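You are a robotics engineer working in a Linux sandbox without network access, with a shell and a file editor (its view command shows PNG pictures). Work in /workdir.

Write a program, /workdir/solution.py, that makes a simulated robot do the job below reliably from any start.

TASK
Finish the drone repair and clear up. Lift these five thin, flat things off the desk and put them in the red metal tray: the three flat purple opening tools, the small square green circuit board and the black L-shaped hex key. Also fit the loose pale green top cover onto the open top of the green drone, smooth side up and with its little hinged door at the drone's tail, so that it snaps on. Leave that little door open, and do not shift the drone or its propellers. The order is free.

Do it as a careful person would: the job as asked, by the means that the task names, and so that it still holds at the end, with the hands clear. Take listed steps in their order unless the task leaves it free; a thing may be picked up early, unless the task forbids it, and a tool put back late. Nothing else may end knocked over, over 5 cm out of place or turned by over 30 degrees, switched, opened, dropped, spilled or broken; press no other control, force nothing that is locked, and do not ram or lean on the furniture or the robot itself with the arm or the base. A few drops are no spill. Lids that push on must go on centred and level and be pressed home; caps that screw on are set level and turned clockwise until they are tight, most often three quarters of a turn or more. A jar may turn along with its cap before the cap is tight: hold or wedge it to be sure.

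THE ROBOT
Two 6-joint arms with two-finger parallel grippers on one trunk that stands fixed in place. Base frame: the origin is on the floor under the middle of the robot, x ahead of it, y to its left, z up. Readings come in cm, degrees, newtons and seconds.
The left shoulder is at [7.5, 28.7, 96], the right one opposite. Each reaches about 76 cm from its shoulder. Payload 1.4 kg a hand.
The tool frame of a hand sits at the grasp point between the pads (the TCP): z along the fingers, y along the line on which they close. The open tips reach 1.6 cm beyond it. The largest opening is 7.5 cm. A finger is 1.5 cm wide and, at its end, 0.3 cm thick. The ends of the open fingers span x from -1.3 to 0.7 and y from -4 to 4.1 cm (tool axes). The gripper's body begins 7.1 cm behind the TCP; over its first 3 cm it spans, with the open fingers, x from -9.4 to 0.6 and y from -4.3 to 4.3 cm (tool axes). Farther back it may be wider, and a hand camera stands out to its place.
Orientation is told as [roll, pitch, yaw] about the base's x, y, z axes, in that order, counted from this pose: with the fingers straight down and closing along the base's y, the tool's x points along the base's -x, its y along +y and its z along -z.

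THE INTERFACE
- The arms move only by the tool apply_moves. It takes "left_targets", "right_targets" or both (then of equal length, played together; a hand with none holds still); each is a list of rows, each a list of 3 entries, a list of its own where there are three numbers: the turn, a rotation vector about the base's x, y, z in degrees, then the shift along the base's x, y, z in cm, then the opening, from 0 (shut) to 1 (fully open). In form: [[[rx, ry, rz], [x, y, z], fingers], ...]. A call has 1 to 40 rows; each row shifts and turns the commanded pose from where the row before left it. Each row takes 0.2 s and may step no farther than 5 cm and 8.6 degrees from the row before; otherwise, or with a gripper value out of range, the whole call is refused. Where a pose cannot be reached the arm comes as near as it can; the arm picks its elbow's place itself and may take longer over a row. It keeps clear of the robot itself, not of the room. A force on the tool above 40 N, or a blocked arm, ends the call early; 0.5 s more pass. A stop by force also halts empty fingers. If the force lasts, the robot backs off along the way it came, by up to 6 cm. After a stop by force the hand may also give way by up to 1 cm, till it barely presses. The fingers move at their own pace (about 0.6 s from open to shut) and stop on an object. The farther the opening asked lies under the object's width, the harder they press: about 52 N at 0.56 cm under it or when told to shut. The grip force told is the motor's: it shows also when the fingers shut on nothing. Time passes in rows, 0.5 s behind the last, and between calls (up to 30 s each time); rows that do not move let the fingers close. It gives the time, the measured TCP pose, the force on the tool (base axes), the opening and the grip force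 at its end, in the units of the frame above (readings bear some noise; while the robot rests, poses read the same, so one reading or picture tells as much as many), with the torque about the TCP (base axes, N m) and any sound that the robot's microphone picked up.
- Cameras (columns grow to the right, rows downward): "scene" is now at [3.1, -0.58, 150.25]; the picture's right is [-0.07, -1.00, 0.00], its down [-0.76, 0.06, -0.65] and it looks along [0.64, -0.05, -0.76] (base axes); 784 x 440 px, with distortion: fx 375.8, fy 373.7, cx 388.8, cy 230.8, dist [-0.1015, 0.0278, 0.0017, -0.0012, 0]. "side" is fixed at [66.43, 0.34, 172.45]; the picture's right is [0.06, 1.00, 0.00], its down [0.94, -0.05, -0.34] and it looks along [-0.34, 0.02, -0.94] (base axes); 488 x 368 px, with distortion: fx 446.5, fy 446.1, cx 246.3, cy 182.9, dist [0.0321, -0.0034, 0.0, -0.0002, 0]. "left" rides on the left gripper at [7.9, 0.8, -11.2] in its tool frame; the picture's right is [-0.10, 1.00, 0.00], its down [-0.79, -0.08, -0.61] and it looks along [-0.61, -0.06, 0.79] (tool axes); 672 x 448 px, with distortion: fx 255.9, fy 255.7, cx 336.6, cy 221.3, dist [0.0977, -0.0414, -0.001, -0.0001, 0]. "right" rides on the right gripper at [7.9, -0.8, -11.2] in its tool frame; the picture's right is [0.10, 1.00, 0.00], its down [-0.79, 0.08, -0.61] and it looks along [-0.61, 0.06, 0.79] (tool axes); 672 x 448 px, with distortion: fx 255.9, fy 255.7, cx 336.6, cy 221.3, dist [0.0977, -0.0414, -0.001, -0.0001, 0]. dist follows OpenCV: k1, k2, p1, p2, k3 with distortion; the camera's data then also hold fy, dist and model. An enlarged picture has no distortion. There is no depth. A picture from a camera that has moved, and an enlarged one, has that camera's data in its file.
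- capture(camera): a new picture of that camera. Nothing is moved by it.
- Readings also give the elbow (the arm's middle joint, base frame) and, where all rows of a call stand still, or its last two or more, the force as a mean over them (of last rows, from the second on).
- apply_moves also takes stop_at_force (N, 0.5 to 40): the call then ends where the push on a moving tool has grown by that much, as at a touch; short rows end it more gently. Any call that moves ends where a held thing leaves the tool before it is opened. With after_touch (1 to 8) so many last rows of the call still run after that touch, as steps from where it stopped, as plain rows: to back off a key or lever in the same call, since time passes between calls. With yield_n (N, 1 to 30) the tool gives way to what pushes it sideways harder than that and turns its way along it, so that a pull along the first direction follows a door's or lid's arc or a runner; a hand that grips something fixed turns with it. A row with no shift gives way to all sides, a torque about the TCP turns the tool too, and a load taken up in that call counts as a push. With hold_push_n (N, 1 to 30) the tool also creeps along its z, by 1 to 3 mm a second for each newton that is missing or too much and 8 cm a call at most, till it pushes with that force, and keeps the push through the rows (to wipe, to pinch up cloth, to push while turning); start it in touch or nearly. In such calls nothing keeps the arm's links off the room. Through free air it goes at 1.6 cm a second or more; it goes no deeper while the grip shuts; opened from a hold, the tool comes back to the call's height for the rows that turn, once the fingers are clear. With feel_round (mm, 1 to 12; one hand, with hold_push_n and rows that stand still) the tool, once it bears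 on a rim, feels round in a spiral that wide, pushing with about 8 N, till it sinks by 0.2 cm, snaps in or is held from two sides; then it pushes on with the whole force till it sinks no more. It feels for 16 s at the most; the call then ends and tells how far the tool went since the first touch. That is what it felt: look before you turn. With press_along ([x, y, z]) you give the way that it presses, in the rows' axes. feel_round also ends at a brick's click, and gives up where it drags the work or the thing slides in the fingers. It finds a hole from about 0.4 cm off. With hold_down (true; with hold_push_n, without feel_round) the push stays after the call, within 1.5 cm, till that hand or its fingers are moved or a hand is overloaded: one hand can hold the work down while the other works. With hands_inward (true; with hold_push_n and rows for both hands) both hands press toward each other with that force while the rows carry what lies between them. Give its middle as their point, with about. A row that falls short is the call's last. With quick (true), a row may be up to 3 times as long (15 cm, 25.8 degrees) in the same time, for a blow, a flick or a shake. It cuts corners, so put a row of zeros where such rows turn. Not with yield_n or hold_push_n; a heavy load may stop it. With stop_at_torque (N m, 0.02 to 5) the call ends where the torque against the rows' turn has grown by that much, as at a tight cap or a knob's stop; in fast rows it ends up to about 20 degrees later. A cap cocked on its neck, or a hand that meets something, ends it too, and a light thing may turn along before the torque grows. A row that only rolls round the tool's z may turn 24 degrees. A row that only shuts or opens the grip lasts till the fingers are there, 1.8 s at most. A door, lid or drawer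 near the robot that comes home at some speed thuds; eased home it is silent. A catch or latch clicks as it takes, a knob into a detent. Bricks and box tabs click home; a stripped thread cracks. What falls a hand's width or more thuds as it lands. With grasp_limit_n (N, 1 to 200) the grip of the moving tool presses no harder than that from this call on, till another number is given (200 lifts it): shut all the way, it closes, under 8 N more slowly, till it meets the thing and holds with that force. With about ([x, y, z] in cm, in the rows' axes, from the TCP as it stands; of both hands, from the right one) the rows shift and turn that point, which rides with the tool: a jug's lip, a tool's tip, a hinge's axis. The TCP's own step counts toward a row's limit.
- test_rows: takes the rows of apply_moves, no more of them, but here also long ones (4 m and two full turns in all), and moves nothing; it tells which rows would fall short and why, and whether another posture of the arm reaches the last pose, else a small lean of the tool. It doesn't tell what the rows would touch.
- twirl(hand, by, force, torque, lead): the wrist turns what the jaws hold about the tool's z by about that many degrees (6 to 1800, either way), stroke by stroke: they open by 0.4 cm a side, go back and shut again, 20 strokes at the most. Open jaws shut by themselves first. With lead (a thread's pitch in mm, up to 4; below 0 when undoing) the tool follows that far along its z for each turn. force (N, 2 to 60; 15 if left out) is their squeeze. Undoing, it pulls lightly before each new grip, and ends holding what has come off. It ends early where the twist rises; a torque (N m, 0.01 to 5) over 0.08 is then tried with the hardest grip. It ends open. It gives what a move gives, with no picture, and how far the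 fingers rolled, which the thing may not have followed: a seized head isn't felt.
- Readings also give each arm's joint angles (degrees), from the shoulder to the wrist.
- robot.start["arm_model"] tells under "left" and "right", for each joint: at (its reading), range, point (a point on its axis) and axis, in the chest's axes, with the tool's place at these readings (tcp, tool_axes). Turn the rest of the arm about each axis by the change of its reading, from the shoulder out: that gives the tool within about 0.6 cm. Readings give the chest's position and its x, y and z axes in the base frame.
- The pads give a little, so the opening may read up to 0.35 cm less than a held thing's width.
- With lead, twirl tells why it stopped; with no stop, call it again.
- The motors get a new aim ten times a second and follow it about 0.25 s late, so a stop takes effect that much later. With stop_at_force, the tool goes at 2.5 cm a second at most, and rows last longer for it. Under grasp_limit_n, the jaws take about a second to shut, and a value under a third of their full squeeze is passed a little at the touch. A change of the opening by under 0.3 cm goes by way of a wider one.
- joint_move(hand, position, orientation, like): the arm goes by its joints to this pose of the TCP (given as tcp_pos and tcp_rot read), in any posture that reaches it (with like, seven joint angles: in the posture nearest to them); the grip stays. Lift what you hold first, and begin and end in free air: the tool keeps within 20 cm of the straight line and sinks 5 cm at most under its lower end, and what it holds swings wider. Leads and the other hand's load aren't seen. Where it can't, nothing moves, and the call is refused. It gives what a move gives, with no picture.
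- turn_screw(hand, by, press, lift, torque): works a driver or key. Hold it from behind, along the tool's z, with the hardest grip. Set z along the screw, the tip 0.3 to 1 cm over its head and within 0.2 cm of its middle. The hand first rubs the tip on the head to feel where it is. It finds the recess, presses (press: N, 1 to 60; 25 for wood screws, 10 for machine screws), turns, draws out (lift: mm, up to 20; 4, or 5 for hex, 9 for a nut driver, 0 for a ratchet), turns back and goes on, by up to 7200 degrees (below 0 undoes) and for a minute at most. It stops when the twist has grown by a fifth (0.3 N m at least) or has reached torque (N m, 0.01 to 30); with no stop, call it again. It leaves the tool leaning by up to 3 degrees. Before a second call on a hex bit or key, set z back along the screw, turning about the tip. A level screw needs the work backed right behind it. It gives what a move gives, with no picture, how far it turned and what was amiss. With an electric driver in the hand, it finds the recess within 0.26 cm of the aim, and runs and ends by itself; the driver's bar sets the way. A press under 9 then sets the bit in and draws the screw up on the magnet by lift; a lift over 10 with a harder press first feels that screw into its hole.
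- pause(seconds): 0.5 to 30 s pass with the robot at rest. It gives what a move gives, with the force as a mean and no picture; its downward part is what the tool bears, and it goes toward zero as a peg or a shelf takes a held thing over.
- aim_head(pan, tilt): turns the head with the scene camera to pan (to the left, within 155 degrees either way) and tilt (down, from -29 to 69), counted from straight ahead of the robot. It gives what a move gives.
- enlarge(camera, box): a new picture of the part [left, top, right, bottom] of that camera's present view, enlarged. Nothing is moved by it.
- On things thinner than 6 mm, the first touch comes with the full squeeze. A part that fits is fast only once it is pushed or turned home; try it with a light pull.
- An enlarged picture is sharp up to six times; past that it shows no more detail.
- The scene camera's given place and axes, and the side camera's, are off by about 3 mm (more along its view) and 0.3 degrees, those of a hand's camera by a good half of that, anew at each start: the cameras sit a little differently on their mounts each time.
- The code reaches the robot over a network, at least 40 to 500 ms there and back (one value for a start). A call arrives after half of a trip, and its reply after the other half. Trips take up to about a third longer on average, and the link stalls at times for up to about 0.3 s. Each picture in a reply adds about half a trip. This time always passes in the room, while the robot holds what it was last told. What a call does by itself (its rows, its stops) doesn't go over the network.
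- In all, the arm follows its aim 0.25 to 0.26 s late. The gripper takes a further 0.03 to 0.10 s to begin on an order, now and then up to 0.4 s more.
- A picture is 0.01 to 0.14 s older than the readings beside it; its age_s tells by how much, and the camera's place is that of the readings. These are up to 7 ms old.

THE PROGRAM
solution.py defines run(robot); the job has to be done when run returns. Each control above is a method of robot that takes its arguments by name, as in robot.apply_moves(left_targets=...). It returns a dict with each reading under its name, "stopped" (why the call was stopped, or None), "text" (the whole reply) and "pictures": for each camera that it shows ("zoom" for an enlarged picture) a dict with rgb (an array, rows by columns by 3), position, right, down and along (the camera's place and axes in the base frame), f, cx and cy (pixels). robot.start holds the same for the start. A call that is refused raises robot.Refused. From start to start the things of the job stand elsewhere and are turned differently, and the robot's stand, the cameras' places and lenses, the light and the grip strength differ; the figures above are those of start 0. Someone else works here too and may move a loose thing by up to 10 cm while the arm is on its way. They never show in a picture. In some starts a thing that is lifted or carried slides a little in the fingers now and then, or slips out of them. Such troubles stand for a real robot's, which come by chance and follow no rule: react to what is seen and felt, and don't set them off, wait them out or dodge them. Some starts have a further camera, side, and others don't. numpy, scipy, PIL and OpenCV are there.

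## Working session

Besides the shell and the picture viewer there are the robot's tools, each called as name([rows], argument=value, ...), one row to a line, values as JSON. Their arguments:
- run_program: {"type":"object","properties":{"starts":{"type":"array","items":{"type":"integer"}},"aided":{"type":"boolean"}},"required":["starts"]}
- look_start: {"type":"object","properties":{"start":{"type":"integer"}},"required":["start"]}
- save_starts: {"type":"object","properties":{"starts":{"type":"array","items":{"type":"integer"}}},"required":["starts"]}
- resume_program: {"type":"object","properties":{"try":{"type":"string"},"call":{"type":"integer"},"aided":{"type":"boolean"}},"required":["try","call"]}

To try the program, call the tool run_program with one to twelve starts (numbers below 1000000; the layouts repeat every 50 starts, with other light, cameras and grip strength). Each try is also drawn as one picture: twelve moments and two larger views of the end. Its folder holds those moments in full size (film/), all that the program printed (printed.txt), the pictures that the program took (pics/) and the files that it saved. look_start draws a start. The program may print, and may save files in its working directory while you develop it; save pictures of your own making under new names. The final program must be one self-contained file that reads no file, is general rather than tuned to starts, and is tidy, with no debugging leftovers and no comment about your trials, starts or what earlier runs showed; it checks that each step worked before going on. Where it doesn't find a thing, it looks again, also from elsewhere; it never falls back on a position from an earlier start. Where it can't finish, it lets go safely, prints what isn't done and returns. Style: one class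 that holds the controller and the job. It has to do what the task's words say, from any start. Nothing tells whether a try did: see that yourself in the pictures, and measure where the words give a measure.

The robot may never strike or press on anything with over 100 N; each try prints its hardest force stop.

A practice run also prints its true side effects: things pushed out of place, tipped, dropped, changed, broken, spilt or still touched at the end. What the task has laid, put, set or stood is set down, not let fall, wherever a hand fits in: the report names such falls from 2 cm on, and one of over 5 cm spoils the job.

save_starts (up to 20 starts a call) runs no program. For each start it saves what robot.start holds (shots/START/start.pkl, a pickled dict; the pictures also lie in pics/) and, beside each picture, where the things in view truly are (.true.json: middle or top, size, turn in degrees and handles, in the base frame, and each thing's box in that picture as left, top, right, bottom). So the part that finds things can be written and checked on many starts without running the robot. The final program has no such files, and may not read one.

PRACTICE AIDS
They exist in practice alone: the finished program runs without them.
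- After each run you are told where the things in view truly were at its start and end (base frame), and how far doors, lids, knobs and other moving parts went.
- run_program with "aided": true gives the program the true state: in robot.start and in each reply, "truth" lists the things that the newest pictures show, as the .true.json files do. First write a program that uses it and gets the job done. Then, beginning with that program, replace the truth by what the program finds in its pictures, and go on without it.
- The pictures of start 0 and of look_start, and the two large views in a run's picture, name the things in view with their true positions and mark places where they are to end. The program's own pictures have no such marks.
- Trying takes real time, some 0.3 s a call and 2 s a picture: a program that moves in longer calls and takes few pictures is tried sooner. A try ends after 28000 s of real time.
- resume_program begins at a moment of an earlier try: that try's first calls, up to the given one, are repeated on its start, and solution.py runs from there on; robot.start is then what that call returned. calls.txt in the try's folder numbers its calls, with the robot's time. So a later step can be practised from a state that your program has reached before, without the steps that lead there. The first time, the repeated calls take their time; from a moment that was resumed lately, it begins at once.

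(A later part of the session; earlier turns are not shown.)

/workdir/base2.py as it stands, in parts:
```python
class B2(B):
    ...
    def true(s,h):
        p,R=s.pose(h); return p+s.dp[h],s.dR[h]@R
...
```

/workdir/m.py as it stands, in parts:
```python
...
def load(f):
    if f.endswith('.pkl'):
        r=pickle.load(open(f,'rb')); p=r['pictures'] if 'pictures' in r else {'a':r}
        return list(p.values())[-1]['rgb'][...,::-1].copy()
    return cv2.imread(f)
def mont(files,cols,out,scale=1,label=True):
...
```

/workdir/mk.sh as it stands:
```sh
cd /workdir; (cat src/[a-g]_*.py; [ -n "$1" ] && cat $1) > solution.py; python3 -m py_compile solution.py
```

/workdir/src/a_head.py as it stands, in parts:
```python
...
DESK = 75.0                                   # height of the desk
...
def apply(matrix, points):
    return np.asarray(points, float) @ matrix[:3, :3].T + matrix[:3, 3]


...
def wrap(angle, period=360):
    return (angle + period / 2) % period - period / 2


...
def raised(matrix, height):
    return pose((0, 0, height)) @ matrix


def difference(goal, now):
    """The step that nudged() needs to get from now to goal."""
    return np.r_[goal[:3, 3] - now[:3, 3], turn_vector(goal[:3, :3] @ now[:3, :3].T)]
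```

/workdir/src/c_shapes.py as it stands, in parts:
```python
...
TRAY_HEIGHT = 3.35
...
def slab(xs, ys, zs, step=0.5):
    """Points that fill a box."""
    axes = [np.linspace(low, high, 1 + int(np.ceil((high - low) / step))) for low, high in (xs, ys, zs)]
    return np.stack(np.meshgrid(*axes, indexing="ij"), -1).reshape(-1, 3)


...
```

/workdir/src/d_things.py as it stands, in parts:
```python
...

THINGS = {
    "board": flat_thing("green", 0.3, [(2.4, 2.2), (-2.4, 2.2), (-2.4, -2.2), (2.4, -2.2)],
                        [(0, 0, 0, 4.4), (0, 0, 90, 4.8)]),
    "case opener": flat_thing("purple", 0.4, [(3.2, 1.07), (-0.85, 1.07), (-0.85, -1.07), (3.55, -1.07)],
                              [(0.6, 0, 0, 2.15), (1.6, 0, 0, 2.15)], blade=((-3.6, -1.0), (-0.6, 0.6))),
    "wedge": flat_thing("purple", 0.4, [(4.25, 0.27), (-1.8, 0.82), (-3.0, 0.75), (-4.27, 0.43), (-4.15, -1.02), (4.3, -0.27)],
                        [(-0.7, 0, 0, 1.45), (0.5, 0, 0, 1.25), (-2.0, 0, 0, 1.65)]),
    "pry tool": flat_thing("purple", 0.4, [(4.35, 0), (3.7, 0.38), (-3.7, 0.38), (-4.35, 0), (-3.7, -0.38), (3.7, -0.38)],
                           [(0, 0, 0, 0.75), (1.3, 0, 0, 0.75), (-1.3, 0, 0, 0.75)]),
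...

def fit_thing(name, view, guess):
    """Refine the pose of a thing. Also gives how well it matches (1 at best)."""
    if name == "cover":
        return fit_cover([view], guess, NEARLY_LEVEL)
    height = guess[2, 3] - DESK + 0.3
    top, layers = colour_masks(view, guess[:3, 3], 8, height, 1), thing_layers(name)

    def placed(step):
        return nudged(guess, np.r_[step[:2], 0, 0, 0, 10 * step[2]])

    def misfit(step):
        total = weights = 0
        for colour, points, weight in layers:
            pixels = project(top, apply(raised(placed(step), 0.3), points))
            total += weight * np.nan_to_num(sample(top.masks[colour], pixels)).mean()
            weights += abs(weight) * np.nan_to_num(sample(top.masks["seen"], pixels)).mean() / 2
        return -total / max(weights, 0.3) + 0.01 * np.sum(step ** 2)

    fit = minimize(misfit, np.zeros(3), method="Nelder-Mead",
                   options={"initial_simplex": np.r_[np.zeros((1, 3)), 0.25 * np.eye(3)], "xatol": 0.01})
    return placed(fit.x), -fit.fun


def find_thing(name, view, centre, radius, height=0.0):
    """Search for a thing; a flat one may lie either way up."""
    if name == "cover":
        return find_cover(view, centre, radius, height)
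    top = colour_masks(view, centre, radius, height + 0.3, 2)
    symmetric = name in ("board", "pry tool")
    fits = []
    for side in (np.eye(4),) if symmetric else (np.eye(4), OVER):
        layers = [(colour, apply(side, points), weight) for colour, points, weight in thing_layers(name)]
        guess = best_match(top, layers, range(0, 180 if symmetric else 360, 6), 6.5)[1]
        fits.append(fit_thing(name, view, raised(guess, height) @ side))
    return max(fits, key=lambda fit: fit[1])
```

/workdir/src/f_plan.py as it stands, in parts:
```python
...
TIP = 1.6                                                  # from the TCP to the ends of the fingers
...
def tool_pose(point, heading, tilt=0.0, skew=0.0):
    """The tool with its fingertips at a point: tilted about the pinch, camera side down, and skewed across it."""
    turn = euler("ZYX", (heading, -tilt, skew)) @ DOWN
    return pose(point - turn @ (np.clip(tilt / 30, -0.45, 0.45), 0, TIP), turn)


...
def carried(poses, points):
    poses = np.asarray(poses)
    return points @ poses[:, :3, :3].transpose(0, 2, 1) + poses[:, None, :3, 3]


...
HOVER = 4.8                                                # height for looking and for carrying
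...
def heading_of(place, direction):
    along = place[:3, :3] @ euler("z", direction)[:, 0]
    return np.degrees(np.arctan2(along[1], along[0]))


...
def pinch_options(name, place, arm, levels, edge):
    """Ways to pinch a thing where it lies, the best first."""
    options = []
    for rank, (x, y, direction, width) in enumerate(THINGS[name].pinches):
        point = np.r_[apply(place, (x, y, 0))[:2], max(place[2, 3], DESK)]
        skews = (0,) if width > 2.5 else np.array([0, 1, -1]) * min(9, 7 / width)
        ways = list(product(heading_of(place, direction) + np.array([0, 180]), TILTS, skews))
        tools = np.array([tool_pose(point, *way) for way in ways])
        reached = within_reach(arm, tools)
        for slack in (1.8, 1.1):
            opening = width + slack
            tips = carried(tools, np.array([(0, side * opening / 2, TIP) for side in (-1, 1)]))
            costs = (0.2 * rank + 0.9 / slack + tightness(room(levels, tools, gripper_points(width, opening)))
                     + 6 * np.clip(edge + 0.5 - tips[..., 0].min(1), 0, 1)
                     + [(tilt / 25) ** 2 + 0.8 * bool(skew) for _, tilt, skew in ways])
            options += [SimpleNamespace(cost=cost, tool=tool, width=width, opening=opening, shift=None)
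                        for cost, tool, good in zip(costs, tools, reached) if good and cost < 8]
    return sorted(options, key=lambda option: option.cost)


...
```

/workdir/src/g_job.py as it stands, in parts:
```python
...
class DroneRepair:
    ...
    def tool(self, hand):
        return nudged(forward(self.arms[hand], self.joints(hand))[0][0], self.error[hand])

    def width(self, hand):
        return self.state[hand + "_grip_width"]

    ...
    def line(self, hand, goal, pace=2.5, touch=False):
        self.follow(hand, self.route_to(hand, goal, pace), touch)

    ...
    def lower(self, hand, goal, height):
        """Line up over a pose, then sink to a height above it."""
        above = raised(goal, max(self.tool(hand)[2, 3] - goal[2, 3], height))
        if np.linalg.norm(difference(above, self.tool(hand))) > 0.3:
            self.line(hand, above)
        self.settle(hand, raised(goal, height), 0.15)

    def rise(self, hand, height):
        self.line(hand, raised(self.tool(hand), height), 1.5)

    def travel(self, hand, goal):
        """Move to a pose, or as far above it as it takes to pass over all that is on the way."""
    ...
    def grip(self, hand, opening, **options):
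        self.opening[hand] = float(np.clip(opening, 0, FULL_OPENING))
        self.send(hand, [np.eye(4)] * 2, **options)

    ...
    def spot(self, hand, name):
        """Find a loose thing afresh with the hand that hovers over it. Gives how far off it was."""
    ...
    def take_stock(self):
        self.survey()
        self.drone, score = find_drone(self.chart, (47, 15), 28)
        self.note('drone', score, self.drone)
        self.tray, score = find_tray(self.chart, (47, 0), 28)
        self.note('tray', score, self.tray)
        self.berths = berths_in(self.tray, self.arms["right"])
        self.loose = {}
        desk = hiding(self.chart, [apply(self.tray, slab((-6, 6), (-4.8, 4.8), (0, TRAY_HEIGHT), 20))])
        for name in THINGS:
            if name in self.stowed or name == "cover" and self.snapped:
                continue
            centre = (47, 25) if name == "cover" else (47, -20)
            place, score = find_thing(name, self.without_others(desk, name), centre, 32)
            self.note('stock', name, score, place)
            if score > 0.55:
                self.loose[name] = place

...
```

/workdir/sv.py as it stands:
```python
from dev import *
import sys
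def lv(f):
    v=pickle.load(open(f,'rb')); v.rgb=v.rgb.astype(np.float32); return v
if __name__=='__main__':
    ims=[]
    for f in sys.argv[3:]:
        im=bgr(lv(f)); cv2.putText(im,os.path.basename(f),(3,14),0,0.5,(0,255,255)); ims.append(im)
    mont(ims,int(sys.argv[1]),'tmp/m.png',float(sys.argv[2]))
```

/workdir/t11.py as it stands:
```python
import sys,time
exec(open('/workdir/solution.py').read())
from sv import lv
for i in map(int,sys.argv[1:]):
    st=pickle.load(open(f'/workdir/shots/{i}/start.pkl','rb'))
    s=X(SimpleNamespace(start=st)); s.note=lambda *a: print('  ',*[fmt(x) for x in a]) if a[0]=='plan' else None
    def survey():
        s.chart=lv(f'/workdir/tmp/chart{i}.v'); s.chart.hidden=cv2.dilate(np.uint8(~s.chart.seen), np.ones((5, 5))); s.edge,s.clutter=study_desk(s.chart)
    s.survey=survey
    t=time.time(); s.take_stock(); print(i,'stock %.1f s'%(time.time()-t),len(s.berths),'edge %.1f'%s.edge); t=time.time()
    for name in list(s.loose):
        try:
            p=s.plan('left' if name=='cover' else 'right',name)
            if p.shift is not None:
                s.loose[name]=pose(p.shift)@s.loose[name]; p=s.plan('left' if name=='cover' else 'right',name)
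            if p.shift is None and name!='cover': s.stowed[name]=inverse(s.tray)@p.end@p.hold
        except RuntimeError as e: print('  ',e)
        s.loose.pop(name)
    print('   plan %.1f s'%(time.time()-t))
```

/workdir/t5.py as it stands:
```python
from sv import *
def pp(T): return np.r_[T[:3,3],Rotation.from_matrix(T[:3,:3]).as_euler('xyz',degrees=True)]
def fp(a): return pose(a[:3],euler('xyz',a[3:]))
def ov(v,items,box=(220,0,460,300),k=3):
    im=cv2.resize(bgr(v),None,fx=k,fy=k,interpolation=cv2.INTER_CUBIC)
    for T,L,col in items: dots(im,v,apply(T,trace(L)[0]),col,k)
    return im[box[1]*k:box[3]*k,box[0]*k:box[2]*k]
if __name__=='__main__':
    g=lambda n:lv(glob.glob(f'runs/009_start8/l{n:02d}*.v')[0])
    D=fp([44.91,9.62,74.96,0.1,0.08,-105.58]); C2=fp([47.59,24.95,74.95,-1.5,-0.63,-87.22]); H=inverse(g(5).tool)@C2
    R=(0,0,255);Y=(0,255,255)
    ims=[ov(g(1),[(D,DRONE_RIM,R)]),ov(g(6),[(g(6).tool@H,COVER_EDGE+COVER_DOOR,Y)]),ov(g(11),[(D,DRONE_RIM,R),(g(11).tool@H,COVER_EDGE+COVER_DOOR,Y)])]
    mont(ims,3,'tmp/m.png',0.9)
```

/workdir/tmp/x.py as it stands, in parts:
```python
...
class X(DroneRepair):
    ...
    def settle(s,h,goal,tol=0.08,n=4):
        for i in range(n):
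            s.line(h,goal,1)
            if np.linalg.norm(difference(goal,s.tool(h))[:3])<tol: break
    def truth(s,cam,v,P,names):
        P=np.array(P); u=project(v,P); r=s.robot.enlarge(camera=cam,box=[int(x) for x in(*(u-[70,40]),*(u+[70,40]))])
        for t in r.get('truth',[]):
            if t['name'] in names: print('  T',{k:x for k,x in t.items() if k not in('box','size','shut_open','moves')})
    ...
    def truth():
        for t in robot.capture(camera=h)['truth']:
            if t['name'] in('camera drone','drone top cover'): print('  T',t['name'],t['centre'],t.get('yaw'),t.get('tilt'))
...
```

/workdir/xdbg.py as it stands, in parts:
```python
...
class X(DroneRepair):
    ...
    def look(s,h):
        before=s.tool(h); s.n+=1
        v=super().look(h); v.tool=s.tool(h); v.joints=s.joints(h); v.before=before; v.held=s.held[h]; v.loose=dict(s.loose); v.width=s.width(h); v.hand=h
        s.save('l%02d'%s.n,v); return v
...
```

View /workdir/tmp/m.png

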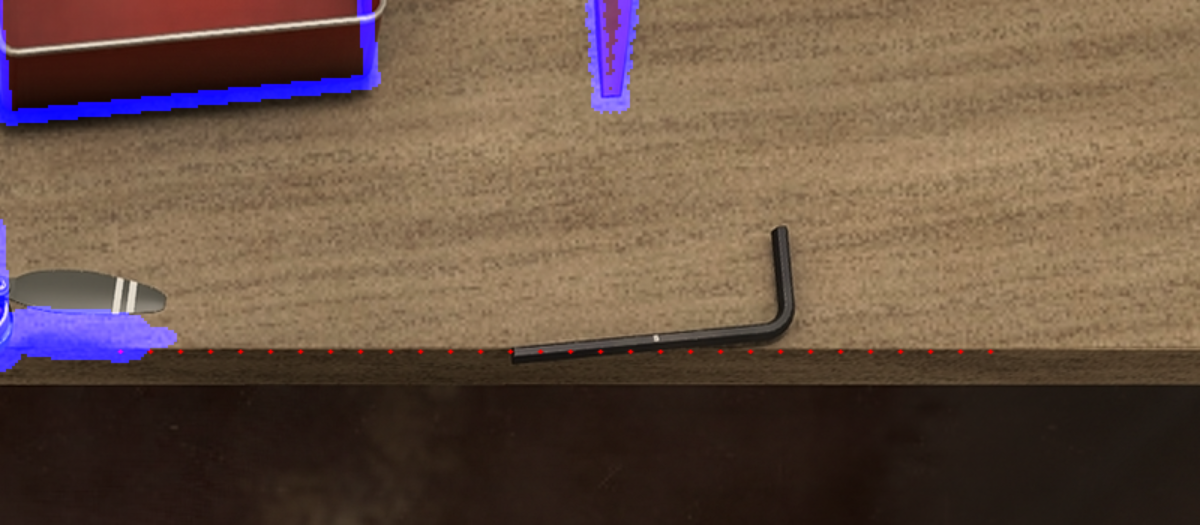

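```bash
cd /workdir && cat > ed.py <<'E'
def sub(f,a,b):
    f='/workdir/src/'+[x for x in __import__('os').listdir('/workdir/src') if x.startswith(f+'_')][0]
    s=open(f).read(); assert s.count(a)==1,(f,a,s.count(a)); open(f,'w').write(s.replace(a,b))
E
python3 - <<'E'
from ed import sub
sub('d','def fit_thing(name, view, guess):','def fit_thing(name, view, guess, visible=0.3):')
sub('d','''    """Refine the pose of a thing. Also gives how well it matches (1 at best)."""''','''    """Refine the pose of a thing. Also gives how well it matches (1 at best), if such a share is visible."""''')
sub('d','max(weights, 0.3)','max(weights, visible)')
sub('d','fit_thing(name, view, raised(guess, height) @ side))','fit_thing(name, view, raised(guess, height) @ side, 0.8))')
sub('g','slab((-6, 6), (-4.8, 4.8), (0, TRAY_HEIGHT), 20)','slab((-6.4, 6.4), (-5.2, 5.2), (0, TRAY_HEIGHT), 20)')
sub('f','''            tips = carried(tools, np.array([(0, side * opening / 2, TIP) for side in (-1, 1)]))
''','''            tips = carried(tools, np.array([(0, side * opening / 2, TIP) for side in (-1, 1)]))
            overhang = np.clip(edge + 0.5 - tips[..., 0], 0, 1)
            overhang[tips[..., 2] > tips[:, ::-1, 2] + 0.1] *= 0.3     # the higher finger cannot catch on the edge
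''')
sub('f','''                     + 6 * np.clip(edge + 0.5 - tips[..., 0].min(1), 0, 1)
                     + [(tilt''','''                     + 6 * overhang.sum(1) + [(tilt''')
s=open('src/d_things.py').read()
a=s.index('THINGS = {\n')+len('THINGS = {\n'); b=s.index('}\nFLAT')
import re
parts=re.split(r'(?m)^(?=    ")',s[a:b])[1:]
d={p.split('"')[1]:p for p in parts}
open('src/d_things.py','w').write(s[:a]+''.join(d[k] for k in('hex key','wedge','pry tool','case opener','board'))+s[b:])
E
sh mk.sh xdbg.py; python3 t11.py 4 2
```

```text
4 stock 15.0 s 1202 edge 39.8
   plan hex key 39.88 -18.32 75.00 h-85 t-0 s-9 op2.3 cost 3.8/5.3 -> 51.60 -2.41 75.24 h-75 t-0 s0
   plan wedge 52.22 -17.36 75.06 h-1 t10 s-0 op3.0 cost 1.3/3.6 -> 53.09 -4.00 76.07 h45 t20 s-0
   plan pry tool 59.97 -14.63 75.06 h-78 t10 s9 op2.5 cost 2.1/5.5 -> 52.11 -4.49 76.22 h-15 t10 s-0
   plan case opener 56.80 -27.20 75.00 h-105 t-0 s0 op4.0 cost 1.8/6.3 -> 51.70 -3.41 76.50 h-75 t-0 s0
   plan board 62.59 -26.91 75.15 h18 t20 s0 op6.6 cost 1.8/8.3 -> 53.09 -4.00 77.05 h45 t20 s-0
   plan cover SLIDE 52.57 31.35 76.30 h-88 t-0 s0 by [3.06 2.57 0.  ]
   plan cover 55.65 33.53 75.22 h-88 t30 s0 op7.2 cost 2.4/4.4 -> 46.46 14.15 78.50 h11 t32 s-1
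   plan 6.9 s
2 stock 17.5 s 1913 edge 34.8
   plan hex key 41.14 -17.01 75.06 h-28 t10 s0 op2.3 cost 1.1/2.5 -> 50.17 -3.70 75.26 h-15 t10 s-0
   plan wedge 48.53 -10.70 75.06 h0 t10 s0 op2.5 cost 1.7/3.3 -> 52.18 -1.79 76.18 h-30 t20 s0
   plan pry tool 54.40 -27.99 75.06 h76 t10 s0 op2.5 cost 1.1/3.2 -> 50.06 -2.38 75.76 h45 t10 s0
   plan case opener 51.91 -16.39 75.06 h-24 t10 s0 op4.0 cost 1.1/4.4 -> 51.81 -1.15 76.42 h90 t20 s0
   plan board 47.57 -41.57 75.06 h-119 t10 s0 op6.2 cost 1.1/6.1 -> 50.10 -1.78 76.56 h-30 t10 s0
   plan cover 47.68 30.54 75.22 h-88 t30 s0 op7.2 cost 2.4/4.4 -> 41.64 13.25 78.50 h-3 t32 s-2
   plan 7.6 s
```

run_program(starts=[2])

```text
start 2: the program ran to its end; ended at 266 s after 136 calls; force stops 0; side effects: none; picture: runs/013_start2/film.png
truly, at the start (base frame, cm): hex key middle [41.0, -18.2, 75.2], turned 153.0 degrees; red battery tray top [50.3, -1.5, 75.2], turned -89.0 degrees; wide opening wedge middle [47.6, -10.4, 75.2], turned 95.0 degrees; pry tool middle [54.6, -27.9, 75.2], turned 162.0 degrees; steel case opener middle [51.1, -15.6, 75.2], turned -112.0 degrees; spare motor board middle [48.0, -41.0, 75.1], turned -29.0 degrees; camera drone middle [41.5, 13.5, 77.0], turned -96.0 degrees; rear right second propeller blade middle [32.0, 1.8, 78.0], turned to -0.0 degrees (shut 0.0, open 360.0); rear right motor middle [32.5, 5.1, 77.4], turned to 0.0 degrees (shut 0.0, open 360.0); rear right first propeller blade middle [35.2, 4.7, 78.0], turned to 0.0 degrees (shut 0.0, open 360.0); rear right drone arm middle [33.9, 7.0, 76.5], turned to 0.0 degrees (shut 0.0, open 100.0); chipped propeller blade middle [32.2, 20.5, 78.1], turned to -0.0 degrees (shut 0.0, open 360.0); rear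 left first propeller blade middle [34.2, 20.5, 78.0], turned to 0.0 degrees (shut 0.0, open 360.0); front right motor middle [45.2, 4.5, 79.5], turned to 0.0 degrees (shut 0.0, open 360.0); front right second propeller blade middle [45.5, 1.3, 80.1], turned to -0.0 degrees (shut 0.0, open 360.0); front right drone arm middle [44.8, 5.9, 78.1], turned to 0.0 degrees (shut 0.0, open 100.0)
truly, at the end (base frame, cm): hex key middle [50.4, -4.5, 75.4], turned 165.0 degrees; red battery tray top [50.3, -1.5, 75.2], turned -89.0 degrees; wide opening wedge middle [48.4, -10.2, 75.2], turned 93.0 degrees; pry tool middle [54.6, -27.9, 75.2], turned 162.0 degrees; steel case opener middle [43.9, -15.0, 75.2], turned -130.0 degrees; spare motor board middle [48.0, -41.0, 75.1], turned -29.0 degrees; camera drone middle [41.5, 13.5, 77.0], turned -96.0 degrees; red battery tray middle [50.3, -1.5, 76.7], turned -89.0 degrees; front right second propeller blade middle [45.5, 1.3, 80.1], turned to -0.0 degrees (shut 0.0, open 360.0); right key middle [63.0, -7.4, 77.0], slid to -0.0 (shut 0.0, open 0.3); screw of the front right second propeller blade middle [45.8, 3.9, 80.2], turned -100.0 degrees; down key middle [63.0, -5.5, 77.0], slid to -0.0 (shut 0.0, open 0.3); front right first propeller blade middle [47.8, 4.8, 80.1], turned to -0.0 degrees (shut 0.0, open 360.0); front right motor middle [45.2, 4.5, 79.5], turned to 0.0 degrees (shut 0.0, open 360.0); screw of the front right first propeller blade middle [45.2, 4.7, 80.2], turned -100.0 degrees; left key middle [63.0, -3.6, 77.0], slid to -0.0 (shut 0.0, open 0.3)
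truly, parts that move: rear right second propeller blade turns from 0 (shut) to 360 (open) degrees: -0 at the start, -0 to -0 on the way, -0 at the end; rear right motor turns from 0 (shut) to 360 (open) degrees: 0 at the start, 0 to 0 on the way, 0 at the end; rear right first propeller blade turns from 0 (shut) to 360 (open) degrees: 0 at the start, 0 to 0 on the way, 0 at the end; rear right drone arm turns from 0 (shut) to 100 (open) degrees: 0 at the start, 0 to 0 on the way, 0 at the end; chipped propeller blade turns from 0 (shut) to 360 (open) degrees: -0 at the start, -0 to -0 on the way, -0 at the end; rear left first propeller blade turns from 0 (shut) to 360 (open) degrees: 0 at the start, 0 to 0 on the way, 0 at the end; front right motor turns from 0 (shut) to 360 (open) degrees: 0 at the start, 0 to 0 on the way, 0 at the end; front right second propeller blade turns from 0 (shut) to 360 (open) degrees: -0 at the start, -0 to -0 on the way, -0 at the end
Setback: the right arm stopped: stopped in row 3 (right hand): the held thing left the tool; the commanded pose is now the measured one
Setback: the right arm stopped: stopped in row 3 (right hand): the held thing left the tool; the commanded pose is now the measured one
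Setback: the right arm stopped: stopped in row 3 (right hand): the held thing left the tool; the commanded pose is now the measured one
Setback: the right arm stopped: stopped in row 3 (right hand): the held thing left the tool; the commanded pose is now the measured one
stowed 1 snapped False t 265.6 cpu 100
```

```bash
cd /workdir && cat runs/013_start2/log.txt | cut -c1-200 | head -70
```

```text
   8 L00 drone 1.00 [41.70 12.91 74.98 | -0.1 0.3 -3.9]
   8 L00 tray 0.89 [50.32 -2.11 74.99 | 0.0 0.2 1.1]
   8 L00 stock hex key 0.85 [41.73 -17.33 75.00 | 0.0 0.0 152.3]
   8 L00 stock wedge 0.98 [47.50 -10.70 75.00 | 0.0 0.0 -180.0]
   8 L00 stock pry tool 0.96 [54.33 -28.31 75.00 | 0.0 0.0 76.3]
   8 L00 stock case opener 0.93 [51.07 -16.00 75.00 | 0.0 0.0 -24.2]
   8 L00 stock board 0.97 [47.73 -41.29 75.00 | 0.0 0.0 60.9]
   8 L00 stock cover 0.87 [47.32 29.52 75.00 | 0.0 -0.1 -87.8]
   8 L00 plan hex key 41.14 -17.01 75.06 h-28 t10 s0 op2.3 cost 1.1/2.5 -> 50.17 -3.70 75.26 h-15 t10 s-0
  37 L01 spot hex key 0.91 [41.75 -17.34 75.00 | 0.0 0.0 152.6]
  45 L02 spot hex key 0.90 [41.77 -17.38 75.00 | 0.0 0.0 150.7]
  51 L02 shut hex key 0.46 [40.81 -16.85 76.76 | -180.0 9.8 150.6]
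  51 L03 hold hex key 0.80 [0.08 -0.09 -0.00 | -0.0 0.0 -0.9]
  54 L04 hold hex key 0.82 [-0.07 0.24 -0.00 | -0.0 -0.0 -1.0]
  59 L05 hold hex key 0.77 [-0.02 -0.00 -0.00 | 0.0 -0.0 -0.8]
  59 L05 tray 0.78 [-0.24 0.03 0.01 | 0.0 -0.0 -0.0]
  59 L05 berth 1.43 [49.58 -3.49 76.97 | 180.0 10.0 165.0]
  64 L06 hold hex key 0.73 [0.04 0.01 0.00 | -0.0 0.0 1.2]
  64 L06 tray 0.76 [-0.08 -0.00 0.00 | 0.0 -0.0 0.0]
  75 L07 stowed hex key 0.48 [2.61 0.00 -0.21 | 0.2 -0.6 5.2]
  75 L07 plan wedge 47.33 -10.70 75.06 h0 t10 s0 op3.0 cost 1.6/3.4 -> 50.15 -2.53 75.76 h15 t10 s0
  81 L08 spot wedge 0.97 [47.40 -10.70 75.00 | 0.0 0.0 -180.0]
  88 L09 spot wedge 0.97 [47.40 -10.70 75.00 | 0.0 0.0 -180.0]
  96 L09 shut wedge 1.13 [46.90 -10.61 76.93 | 179.8 9.7 -179.7]
  96 L10 hold wedge 0.90 [-0.20 0.14 0.00 | 0.0 0.0 -1.4]
  99 L10 EVENT None stopped in row 3 (right hand): the held thing left the tool; the commanded pose is now the measured one 47.50 -10.44 76.86 h0 t10 s0
 108 L10 drone 0.99 [41.70 12.91 74.98 | -0.1 0.3 -3.9]
 108 L10 tray 0.90 [50.32 -2.11 74.99 | -0.0 0.2 1.1]
 108 L10 stock wedge 0.97 [47.65 -10.54 75.00 | 0.0 0.0 179.0]
 108 L10 stock pry tool 0.96 [54.33 -28.29 75.00 | 0.0 0.0 76.3]
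 108 L10 stock case opener 0.93 [51.07 -16.01 75.00 | 0.0 0.0 -24.2]
 108 L10 stock board 0.97 [47.73 -41.29 75.00 | 0.0 0.0 60.9]
 108 L10 stock cover 0.87 [47.32 29.52 75.00 | 0.0 -0.1 -87.8]
 108 L10 plan wedge 48.68 -10.56 75.06 h-1 t10 s0 op2.5 cost 1.7/3.6 -> 52.20 -0.47 76.18 h15 t20 s0
 134 L11 spot wedge 0.97 [47.64 -10.56 75.00 | 0.0 0.0 178.9]
 143 L12 spot wedge 1.01 [47.63 -10.57 75.00 | 0.0 0.0 178.4]
 152 L12 shut wedge 1.44 [48.38 -10.55 76.79 | 180.0 9.9 178.6]
 152 L13 hold wedge 0.94 [-0.09 0.11 0.00 | 0.0 0.0 -0.9]
 154 L13 EVENT None stopped in row 3 (right hand): the held thing left the tool; the commanded pose is now the measured one 48.51 -10.46 76.98 h-1 t10 s0
 164 L13 drone 1.00 [41.70 12.91 74.98 | -0.1 0.3 -3.9]
 164 L13 tray 0.89 [50.32 -2.11 74.99 | -0.0 0.2 1.1]
 164 L13 stock wedge 0.97 [47.80 -10.55 75.00 | 0.0 0.0 178.8]
 164 L13 stock pry tool 0.96 [54.32 -28.30 75.00 | 0.0 0.0 76.4]
 164 L13 stock case opener 0.91 [43.94 -15.40 75.00 | 0.0 0.0 -42.5]
 164 L13 stock board 0.97 [47.73 -41.28 75.00 | 0.0 0.0 60.8]
 164 L13 stock cover 0.88 [47.32 29.51 75.00 | 0.0 -0.1 -87.8]
 164 L13 plan wedge 48.83 -10.58 75.06 h-1 t10 s0 op2.5 cost 1.7/3.6 -> 52.20 -0.47 76.18 h15 t20 s0
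 189 L14 spot wedge 0.97 [47.79 -10.58 75.00 | 0.0 0.0 178.9]
 199 L15 spot wedge 1.02 [47.69 -10.58 75.00 | 0.0 0.0 178.7]
 207 L15 shut wedge 1.34 [48.15 -10.68 76.87 | 179.9 9.2 178.3]
 207 L16 hold wedge 0.93 [-0.11 0.19 0.00 | -0.0 0.0 -1.9]
 210 L16 EVENT None stopped in row 3 (right hand): the held thing left the tool; the commanded pose is now the measured one 48.28 -10.49 76.46 h-1 t9 s-0
 220 L16 drone 1.00 [41.70 12.91 74.98 | -0.1 0.3 -3.9]
 220 L16 tray 0.89 [50.32 -2.11 74.99 | 0.0 0.2 1.1]
 220 L16 stock wedge 0.97 [47.94 -10.54 75.00 | 0.0 0.0 178.9]
 220 L16 stock pry tool 0.96 [54.33 -28.30 75.00 | 0.0 0.0 76.4]
 220 L16 stock case opener 0.90 [43.94 -15.39 75.00 | 0.0 0.0 -42.5]
 220 L16 stock board 0.97 [47.73 -41.28 75.00 | 0.0 0.0 61.0]
 220 L16 stock cover 0.86 [47.32 29.52 75.00 | 0.0 -0.1 -87.8]
 220 L16 plan wedge 48.97 -10.56 75.06 h-1 t10 s0 op2.5 cost 1.7/3.6 -> 52.20 -0.47 76.18 h15 t20 s0
 244 L17 spot wedge 0.96 [47.93 -10.55 75.00 | 0.0 0.0 178.7]
 254 L18 spot wedge 1.02 [47.91 -10.57 75.00 | 0.0 0.0 178.4]
 262 L18 shut wedge 1.48 [48.66 -10.43 76.74 | 179.7 10.2 178.6]
 262 L19 hold wedge 0.94 [0.02 -0.03 0.00 | 0.0 -0.0 -1.5]
 265 L19 EVENT None stopped in row 3 (right hand): the held thing left the tool; the commanded pose is now the measured one 49.10 -10.46 76.50 h-1 t11 s0
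```

```bash
cd /workdir && cat > zv.py <<'E'
from t5 import *
import sys
d=glob.glob('runs/'+sys.argv[1]+'*')[0]; k=float(sys.argv[2]); box=list(map(int,sys.argv[3].split(','))); ims=[]
for n in sys.argv[5:]:
    v=lv(f'{d}/l{int(n):02d}.v'); im=cv2.resize(bgr(v)[box[1]:box[3],box[0]:box[2]],None,fx=k,fy=k,interpolation=cv2.INTER_CUBIC); cv2.putText(im,n,(3,20),0,0.7,(0,255,255),2); ims.append(im)
    print(n,'tip',apply(v.tool,(0,0,TIP)),pp(v.tool)[3:],'corr',difference(v.tool,v.before),'w',v.width)
mont(ims,int(sys.argv[4]),'tmp/m.png',1)
E
python3 zv.py 013 3 240,110,440,300 3 3 7 9 10 13 19; python3 - <<'E'
import json,glob
f=glob.glob('/workdir/shots/2/**/*scene*.true.json',recursive=True)[0]
j=json.load(open(f)); j=j if isinstance(j,list) else list(j.values())[0]
print(str(j)[:1500])
E
```

```text
3 tip [ 41.07 -16.92  75.25] [179.93   9.79 150.75] corr [ 0.03  0.07  0.07  0.07 -0.02  0.12] w 0.46
7 tip [49.74 -3.52 80.27] [-179.92    9.83  164.79] corr [-0.08  0.22 -0.13 -0.05  0.15  0.19] w 7.49
9 tip [ 47.31 -10.73  77.1 ] [179.93  10.16 179.69] corr [ 0.09 -0.15  0.12  0.09 -0.09 -0.16] w 3.08
10 tip [ 47.12 -10.53  75.45] [ 179.75    9.68 -179.61] corr [-0.05  0.07  0.1   0.05 -0.01  0.12] w 1.13
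13 tip [ 48.61 -10.45  75.31] [179.88   9.92 178.78] corr [-0.05  0.1   0.09  0.09 -0.06  0.19] w 1.44
19 tip [ 48.97 -10.51  75.3 ] [179.8   10.31 178.6 ] corr [ 0.03 -0.08  0.13 -0.08 -0.11 -0.01] w 1.48
0.0
```

View /workdir/tmp/m.png

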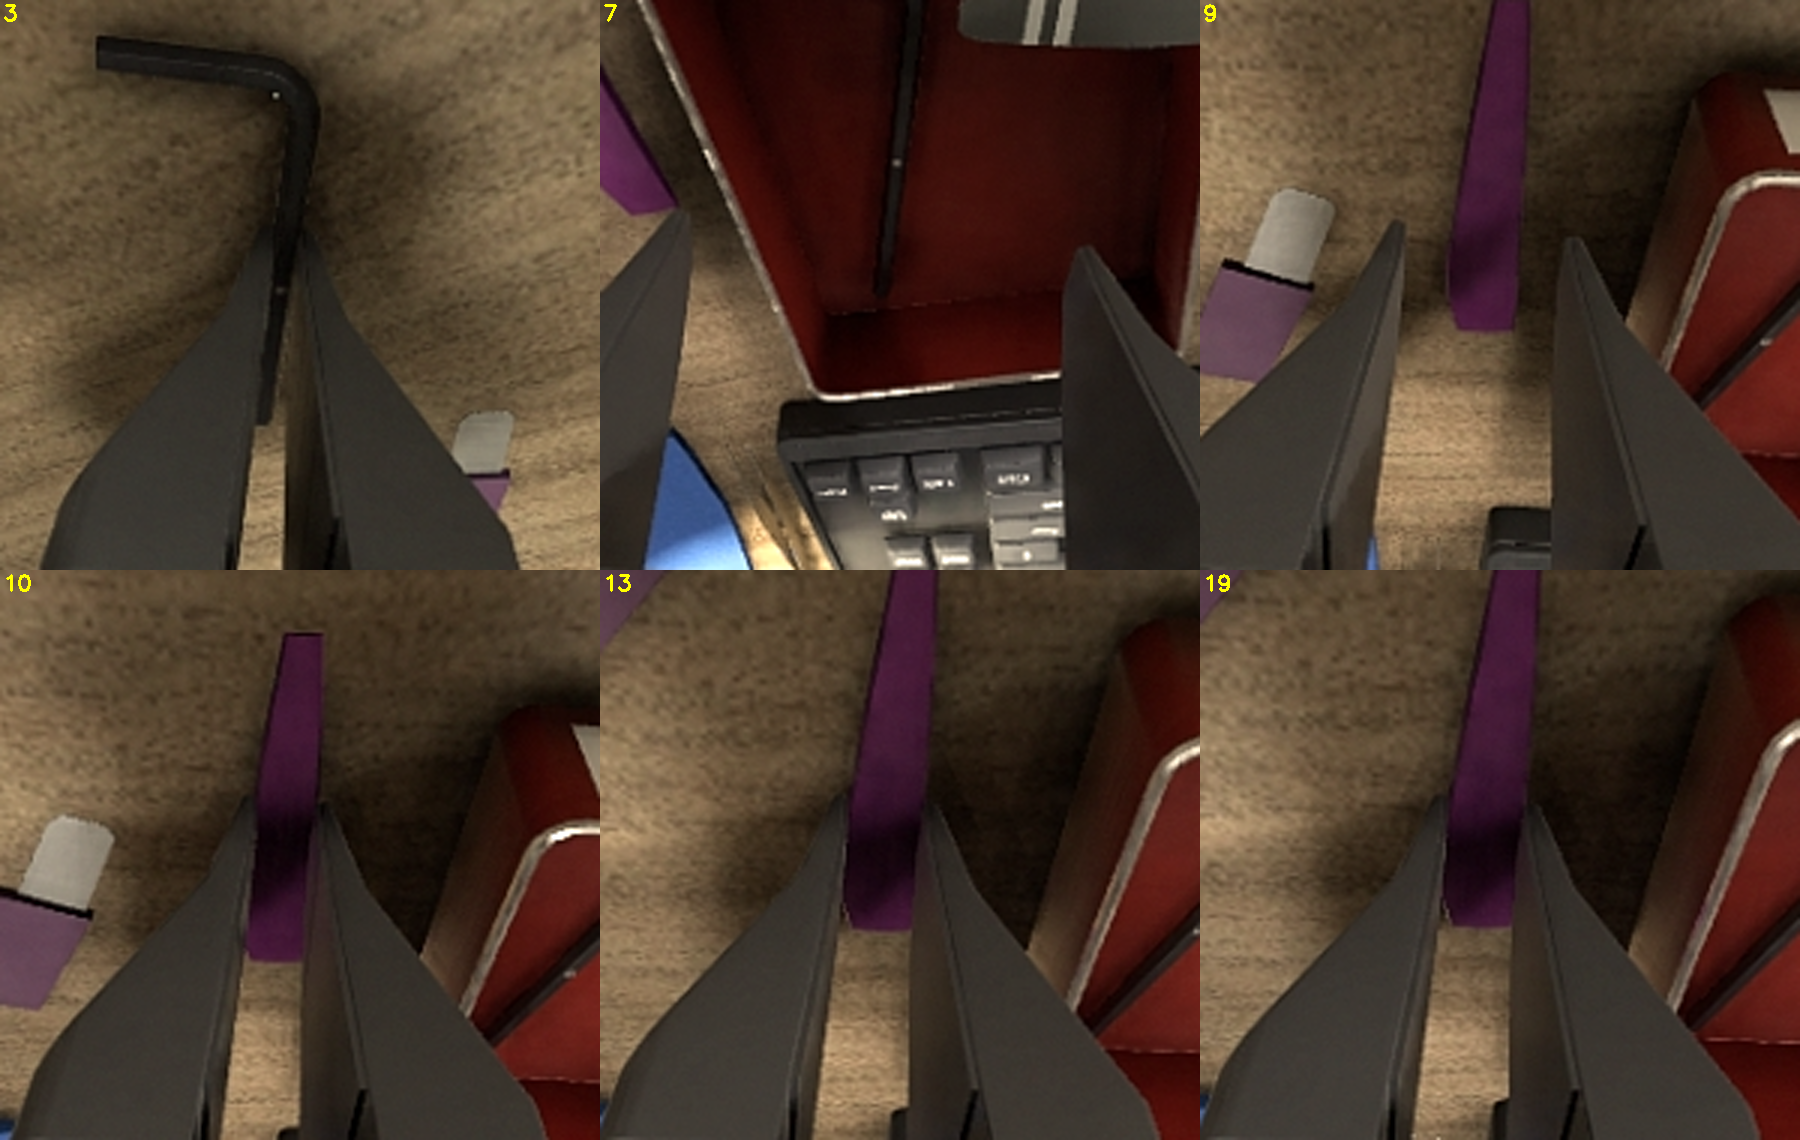

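```bash
cd /workdir && python3 - <<'E'
import pickle
t=pickle.load(open('/workdir/runs/006_start2/truth.pkl','rb'))
for k in ('hex key','wide opening wedge','pry tool','steel case opener','spare motor board'): print({a:b for a,b in t[k].items() if a!='box'})
E
cat > x10.py <<'E'
def run(robot):
    s=X(robot); s.take_stock(); h='right'
    def trial(name,x,tilt,depth,force,flip=0,w=None):
        th=THINGS[name]; w=w or th.pinches[0][3]
        def G():
            P=s.loose[name]; hd=wrap(heading_of(P,0)-20,180)+20+flip
            return tool_pose(np.r_[apply(P,(x,0,0))[:2],DESK],hd,tilt)
        s.opening[h]=7.5; s.travel(h,raised(G(),HOVER)); s.spot(h,name)
        s.grip(h,w+1.6); s.lower(h,G(),1.5); s.spot(h,name); g=G()
        s.settle(h,raised(g,0.8)); f0=s.state[h+'_force'][2]; s.line(h,raised(g,-depth),0.5,touch=True); s.look(h); z0=s.tool(h)[2,3]-g[2,3]; f1=s.state[h+'_force'][2]
        s.grip(h,0,grasp_limit_n=force); s.look(h); z1=s.tool(h)[2,3]-g[2,3]; w1=s.width(h); ok='held'
        try: s.rise(h,1.5)
        except RuntimeError: ok='LOST'
        print(name,'x',x,'tilt',tilt,'depth',depth,'F',force,'| z %.2f -> %.2f'%(z0,z1),'Fz %.1f %.1f'%(f0,f1),'w',w1,s.width(h),s.state[h+'_grasp_force'],ok)
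        if ok=='held': s.line(h,raised(g,0.1),0.5)
        s.grip(h,w+1.6); s.rise(h,HOVER)
    for a in [(-0.7,0,0.7,25),(-0.7,0,1.5,25),(-0.7,10,1.5,25),(-0.7,0,1.5,10),(1.0,0,1.5,25),(1.0,10,0.7,25),(1.0,20,1.5,25)]: trial('wedge',*a)
    for n in('pry tool','case opener','board'):
        for a in [(0,0.7,25),(0,1.5,25),(20,1.5,25)]: trial(n,THINGS[n].pinches[0][0],*a)
E
cat xdbg.py x10.py > tmp/x.py; sh mk.sh tmp/x.py
```

```text
{'name': 'hex key', 'centre': [41.0, -18.2, 75.2], 'size': [9.5, 3.6, 0.5], 'yaw': 153.0, 'tilt': 0, 'foot_top_z': [75.0, 75.5], 'handles': [[42.5, -17.3, 75.2]]}
{'name': 'wide opening wedge', 'centre': [47.6, -10.4, 75.2], 'size': [1.8, 8.6, 0.4], 'yaw': 95.0, 'tilt': 0, 'foot_top_z': [75.0, 75.4]}
{'name': 'pry tool', 'centre': [54.6, -27.9, 75.2], 'size': [1.6, 8.8, 0.5], 'yaw': 162.0, 'tilt': 0, 'foot_top_z': [75.0, 75.5]}
{'name': 'steel case opener', 'centre': [51.1, -15.6, 75.2], 'size': [2.3, 7.2, 0.4], 'yaw': -112.0, 'tilt': 0, 'foot_top_z': [75.0, 75.3]}
{'name': 'spare motor board', 'centre': [48.0, -41.0, 75.1], 'size': [4.4, 4.8, 0.3], 'yaw': -29.0, 'tilt': 0, 'foot_top_z': [75.0, 75.3]}
```

run_program(starts=[10])

```text
start 10: the program crashed; ended at 45 s after 22 calls; force stops 1, the hardest at 40 N; side effects: battery tin is still touched; picture: runs/014_start10/film.png
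truly, at the start (base frame, cm): hex key middle [31.7, -8.8, 75.2], turned 85.0 degrees; red battery tray top [42.6, 1.5, 75.2], turned -77.0 degrees; wide opening wedge middle [38.7, -6.0, 75.2], turned 90.0 degrees; pry tool middle [41.0, -10.6, 75.2], turned 98.0 degrees; steel case opener middle [49.1, -17.2, 75.2], turned -85.0 degrees; spare motor board middle [35.5, -24.7, 75.1], turned -38.0 degrees; camera drone middle [44.4, 19.5, 77.0], turned 8.0 degrees; front left first propeller blade middle [36.8, 21.3, 80.0], turned to 0.0 degrees (shut 0.0, open 360.0); front left second propeller blade middle [37.8, 21.3, 80.2], turned to 0.0 degrees (shut 0.0, open 360.0); front left motor middle [34.9, 22.2, 79.5], turned to -0.0 degrees (shut 0.0, open 360.0); front left drone arm middle [36.3, 22.0, 78.1], turned to 0.1 degrees (shut 0.0, open 100.0); rear left motor middle [36.9, 9.5, 77.4], turned to -0.1 degrees (shut 0.0, open 360.0); rear left first propeller blade middle [39.3, 10.7, 78.0], turned to -0.2 degrees (shut 0.0, open 360.0); chipped propeller blade middle [39.8, 8.8, 78.1], turned to -0.0 degrees (shut 0.0, open 360.0); rear left drone arm middle [38.6, 11.1, 76.5], turned to 0.0 degrees (shut 0.0, open 100.0); drone camera middle [43.0, 25.8, 77.1], turned to 0.0 degrees (shut 0.0, open -85.0)
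truly, at the end (base frame, cm): hex key middle [31.7, -8.8, 75.2], turned 85.0 degrees; red battery tray top [42.6, 1.6, 75.2], turned -77.0 degrees; wide opening wedge middle [38.7, -6.0, 75.2], turned 90.0 degrees; pry tool middle [41.0, -10.6, 75.2], turned 98.0 degrees; steel case opener middle [49.1, -17.2, 75.2], turned -85.0 degrees; spare motor board middle [35.5, -24.7, 75.1], turned -38.0 degrees; camera drone middle [44.4, 19.5, 77.0], turned 8.0 degrees; red battery tray middle [42.6, 1.6, 76.7], turned -77.0 degrees; chipped propeller blade middle [39.8, 8.8, 78.1], turned to -0.0 degrees (shut 0.0, open 360.0); screw of the chipped propeller blade middle [37.2, 9.4, 78.2], turned 4.0 degrees; rear left motor middle [36.9, 9.5, 77.4], turned to -0.1 degrees (shut 0.0, open 360.0); screw of the rear left first propeller blade middle [36.5, 10.1, 78.1], turned 4.0 degrees; rear left first propeller blade middle [39.3, 10.7, 78.0], turned to -0.2 degrees (shut 0.0, open 360.0); rear left drone arm middle [38.6, 11.1, 76.5], turned to 0.0 degrees (shut 0.0, open 100.0); right key middle [58.0, -2.4, 77.0], slid to -0.0 (shut 0.0, open 0.3); down key middle [58.0, -0.5, 77.0], slid to -0.0 (shut 0.0, open 0.3)
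truly, parts that move: front left first propeller blade turns from 0 (shut) to 360 (open) degrees: 0 at the start, 0 to 0 on the way, 0 at the end; front left second propeller blade turns from 0 (shut) to 360 (open) degrees: 0 at the start, 0 to 0 on the way, 0 at the end; front left motor turns from 0 (shut) to 360 (open) degrees: -0 at the start, -0 to -0 on the way, -0 at the end; front left drone arm turns from 0 (shut) to 100 (open) degrees: 0.1 at the start, 0.1 to 0.1 on the way, 0.1 at the end; rear left motor turns from 0 (shut) to 360 (open) degrees: -0.1 at the start, -0.1 to -0.1 on the way, -0.1 at the end; rear left first propeller blade turns from 0 (shut) to 360 (open) degrees: -0.2 at the start, -0.2 to -0.2 on the way, -0.2 at the end; chipped propeller blade turns from 0 (shut) to 360 (open) degrees: -0 at the start, -0 to -0 on the way, -0 at the end; rear left drone arm turns from 0 (shut) to 100 (open) degrees: 0 at the start, 0 to 0 on the way, 0 at the end
Traceback (most recent call last):
  File "solution.py", line 1225, in run
    for a in [(-0.7,0,0.7,25),(-0.7,0,1.5,25),(-0.7,10,1.5,25),(-0.7,0,1.5,10),(1.0,0,1.5,25),(1.0,10,0.7,25),(1.0,20,1.5,25)]: trial('wedge',*a)
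                                                                                                                                ~~~~~^^^^^^^^^^^^
  File "solution.py", line 1218, in trial
    s.settle(h,raised(g,0.8)); f0=s.state[h+'_force'][2]; s.line(h,raised(g,-depth),0.5,touch=True); s.look(h); z0=s.tool(h)[2,3]-g[2,3]; f1=s.state[h+'_force'][2]
    ~~~~~~~~^^^^^^^^^^^^^^^^^
  File "solution.py", line 862, in settle
    self.line(hand, goal, 1.0)
    ~~~~~~~~~^^^^^^^^^^^^^^^^^
  File "solution.py", line 858, in line
    self.follow(hand, self.route_to(hand, goal, pace), touch)
    ~~~~~~~~~~~^^^^^^^^^^^^^^^^^^^^^^^^^^^^^^^^^^^^^^^^^^^^^^
  File "solution.py", line 848, in follow
    self.send(hand, forward(self.models[hand], np.array(commands))[0])
    ~~~~~~~~~^^^^^^^^^^^^^^^^^^^^^^^^^^^^^^^^^^^^^^^^^^^^^^^^^^^^^^^^^
  File "solution.py", line 1204, in send
    try: super().send(h,*a,**k)
         ~~~~~~~~~~~~^^^^^^^^^^
  File "solution.py", line 837, in send
    raise RuntimeError(f"the {hand} arm stopped: {self.state['stopped']}")
RuntimeError: the right arm stopped: stopped in row 4 (right hand): the force on the tool passed its limit at 40 N (the readings are from after the stop); the commanded pose is now the measured one
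```

```bash
cd /workdir && sed -i "s/for n in('pry tool','case opener','board'):/for n in('case opener','board'):/" x10.py && cat xdbg.py x10.py > tmp/x.py; sh mk.sh tmp/x.py
```

```text
(no output)
```

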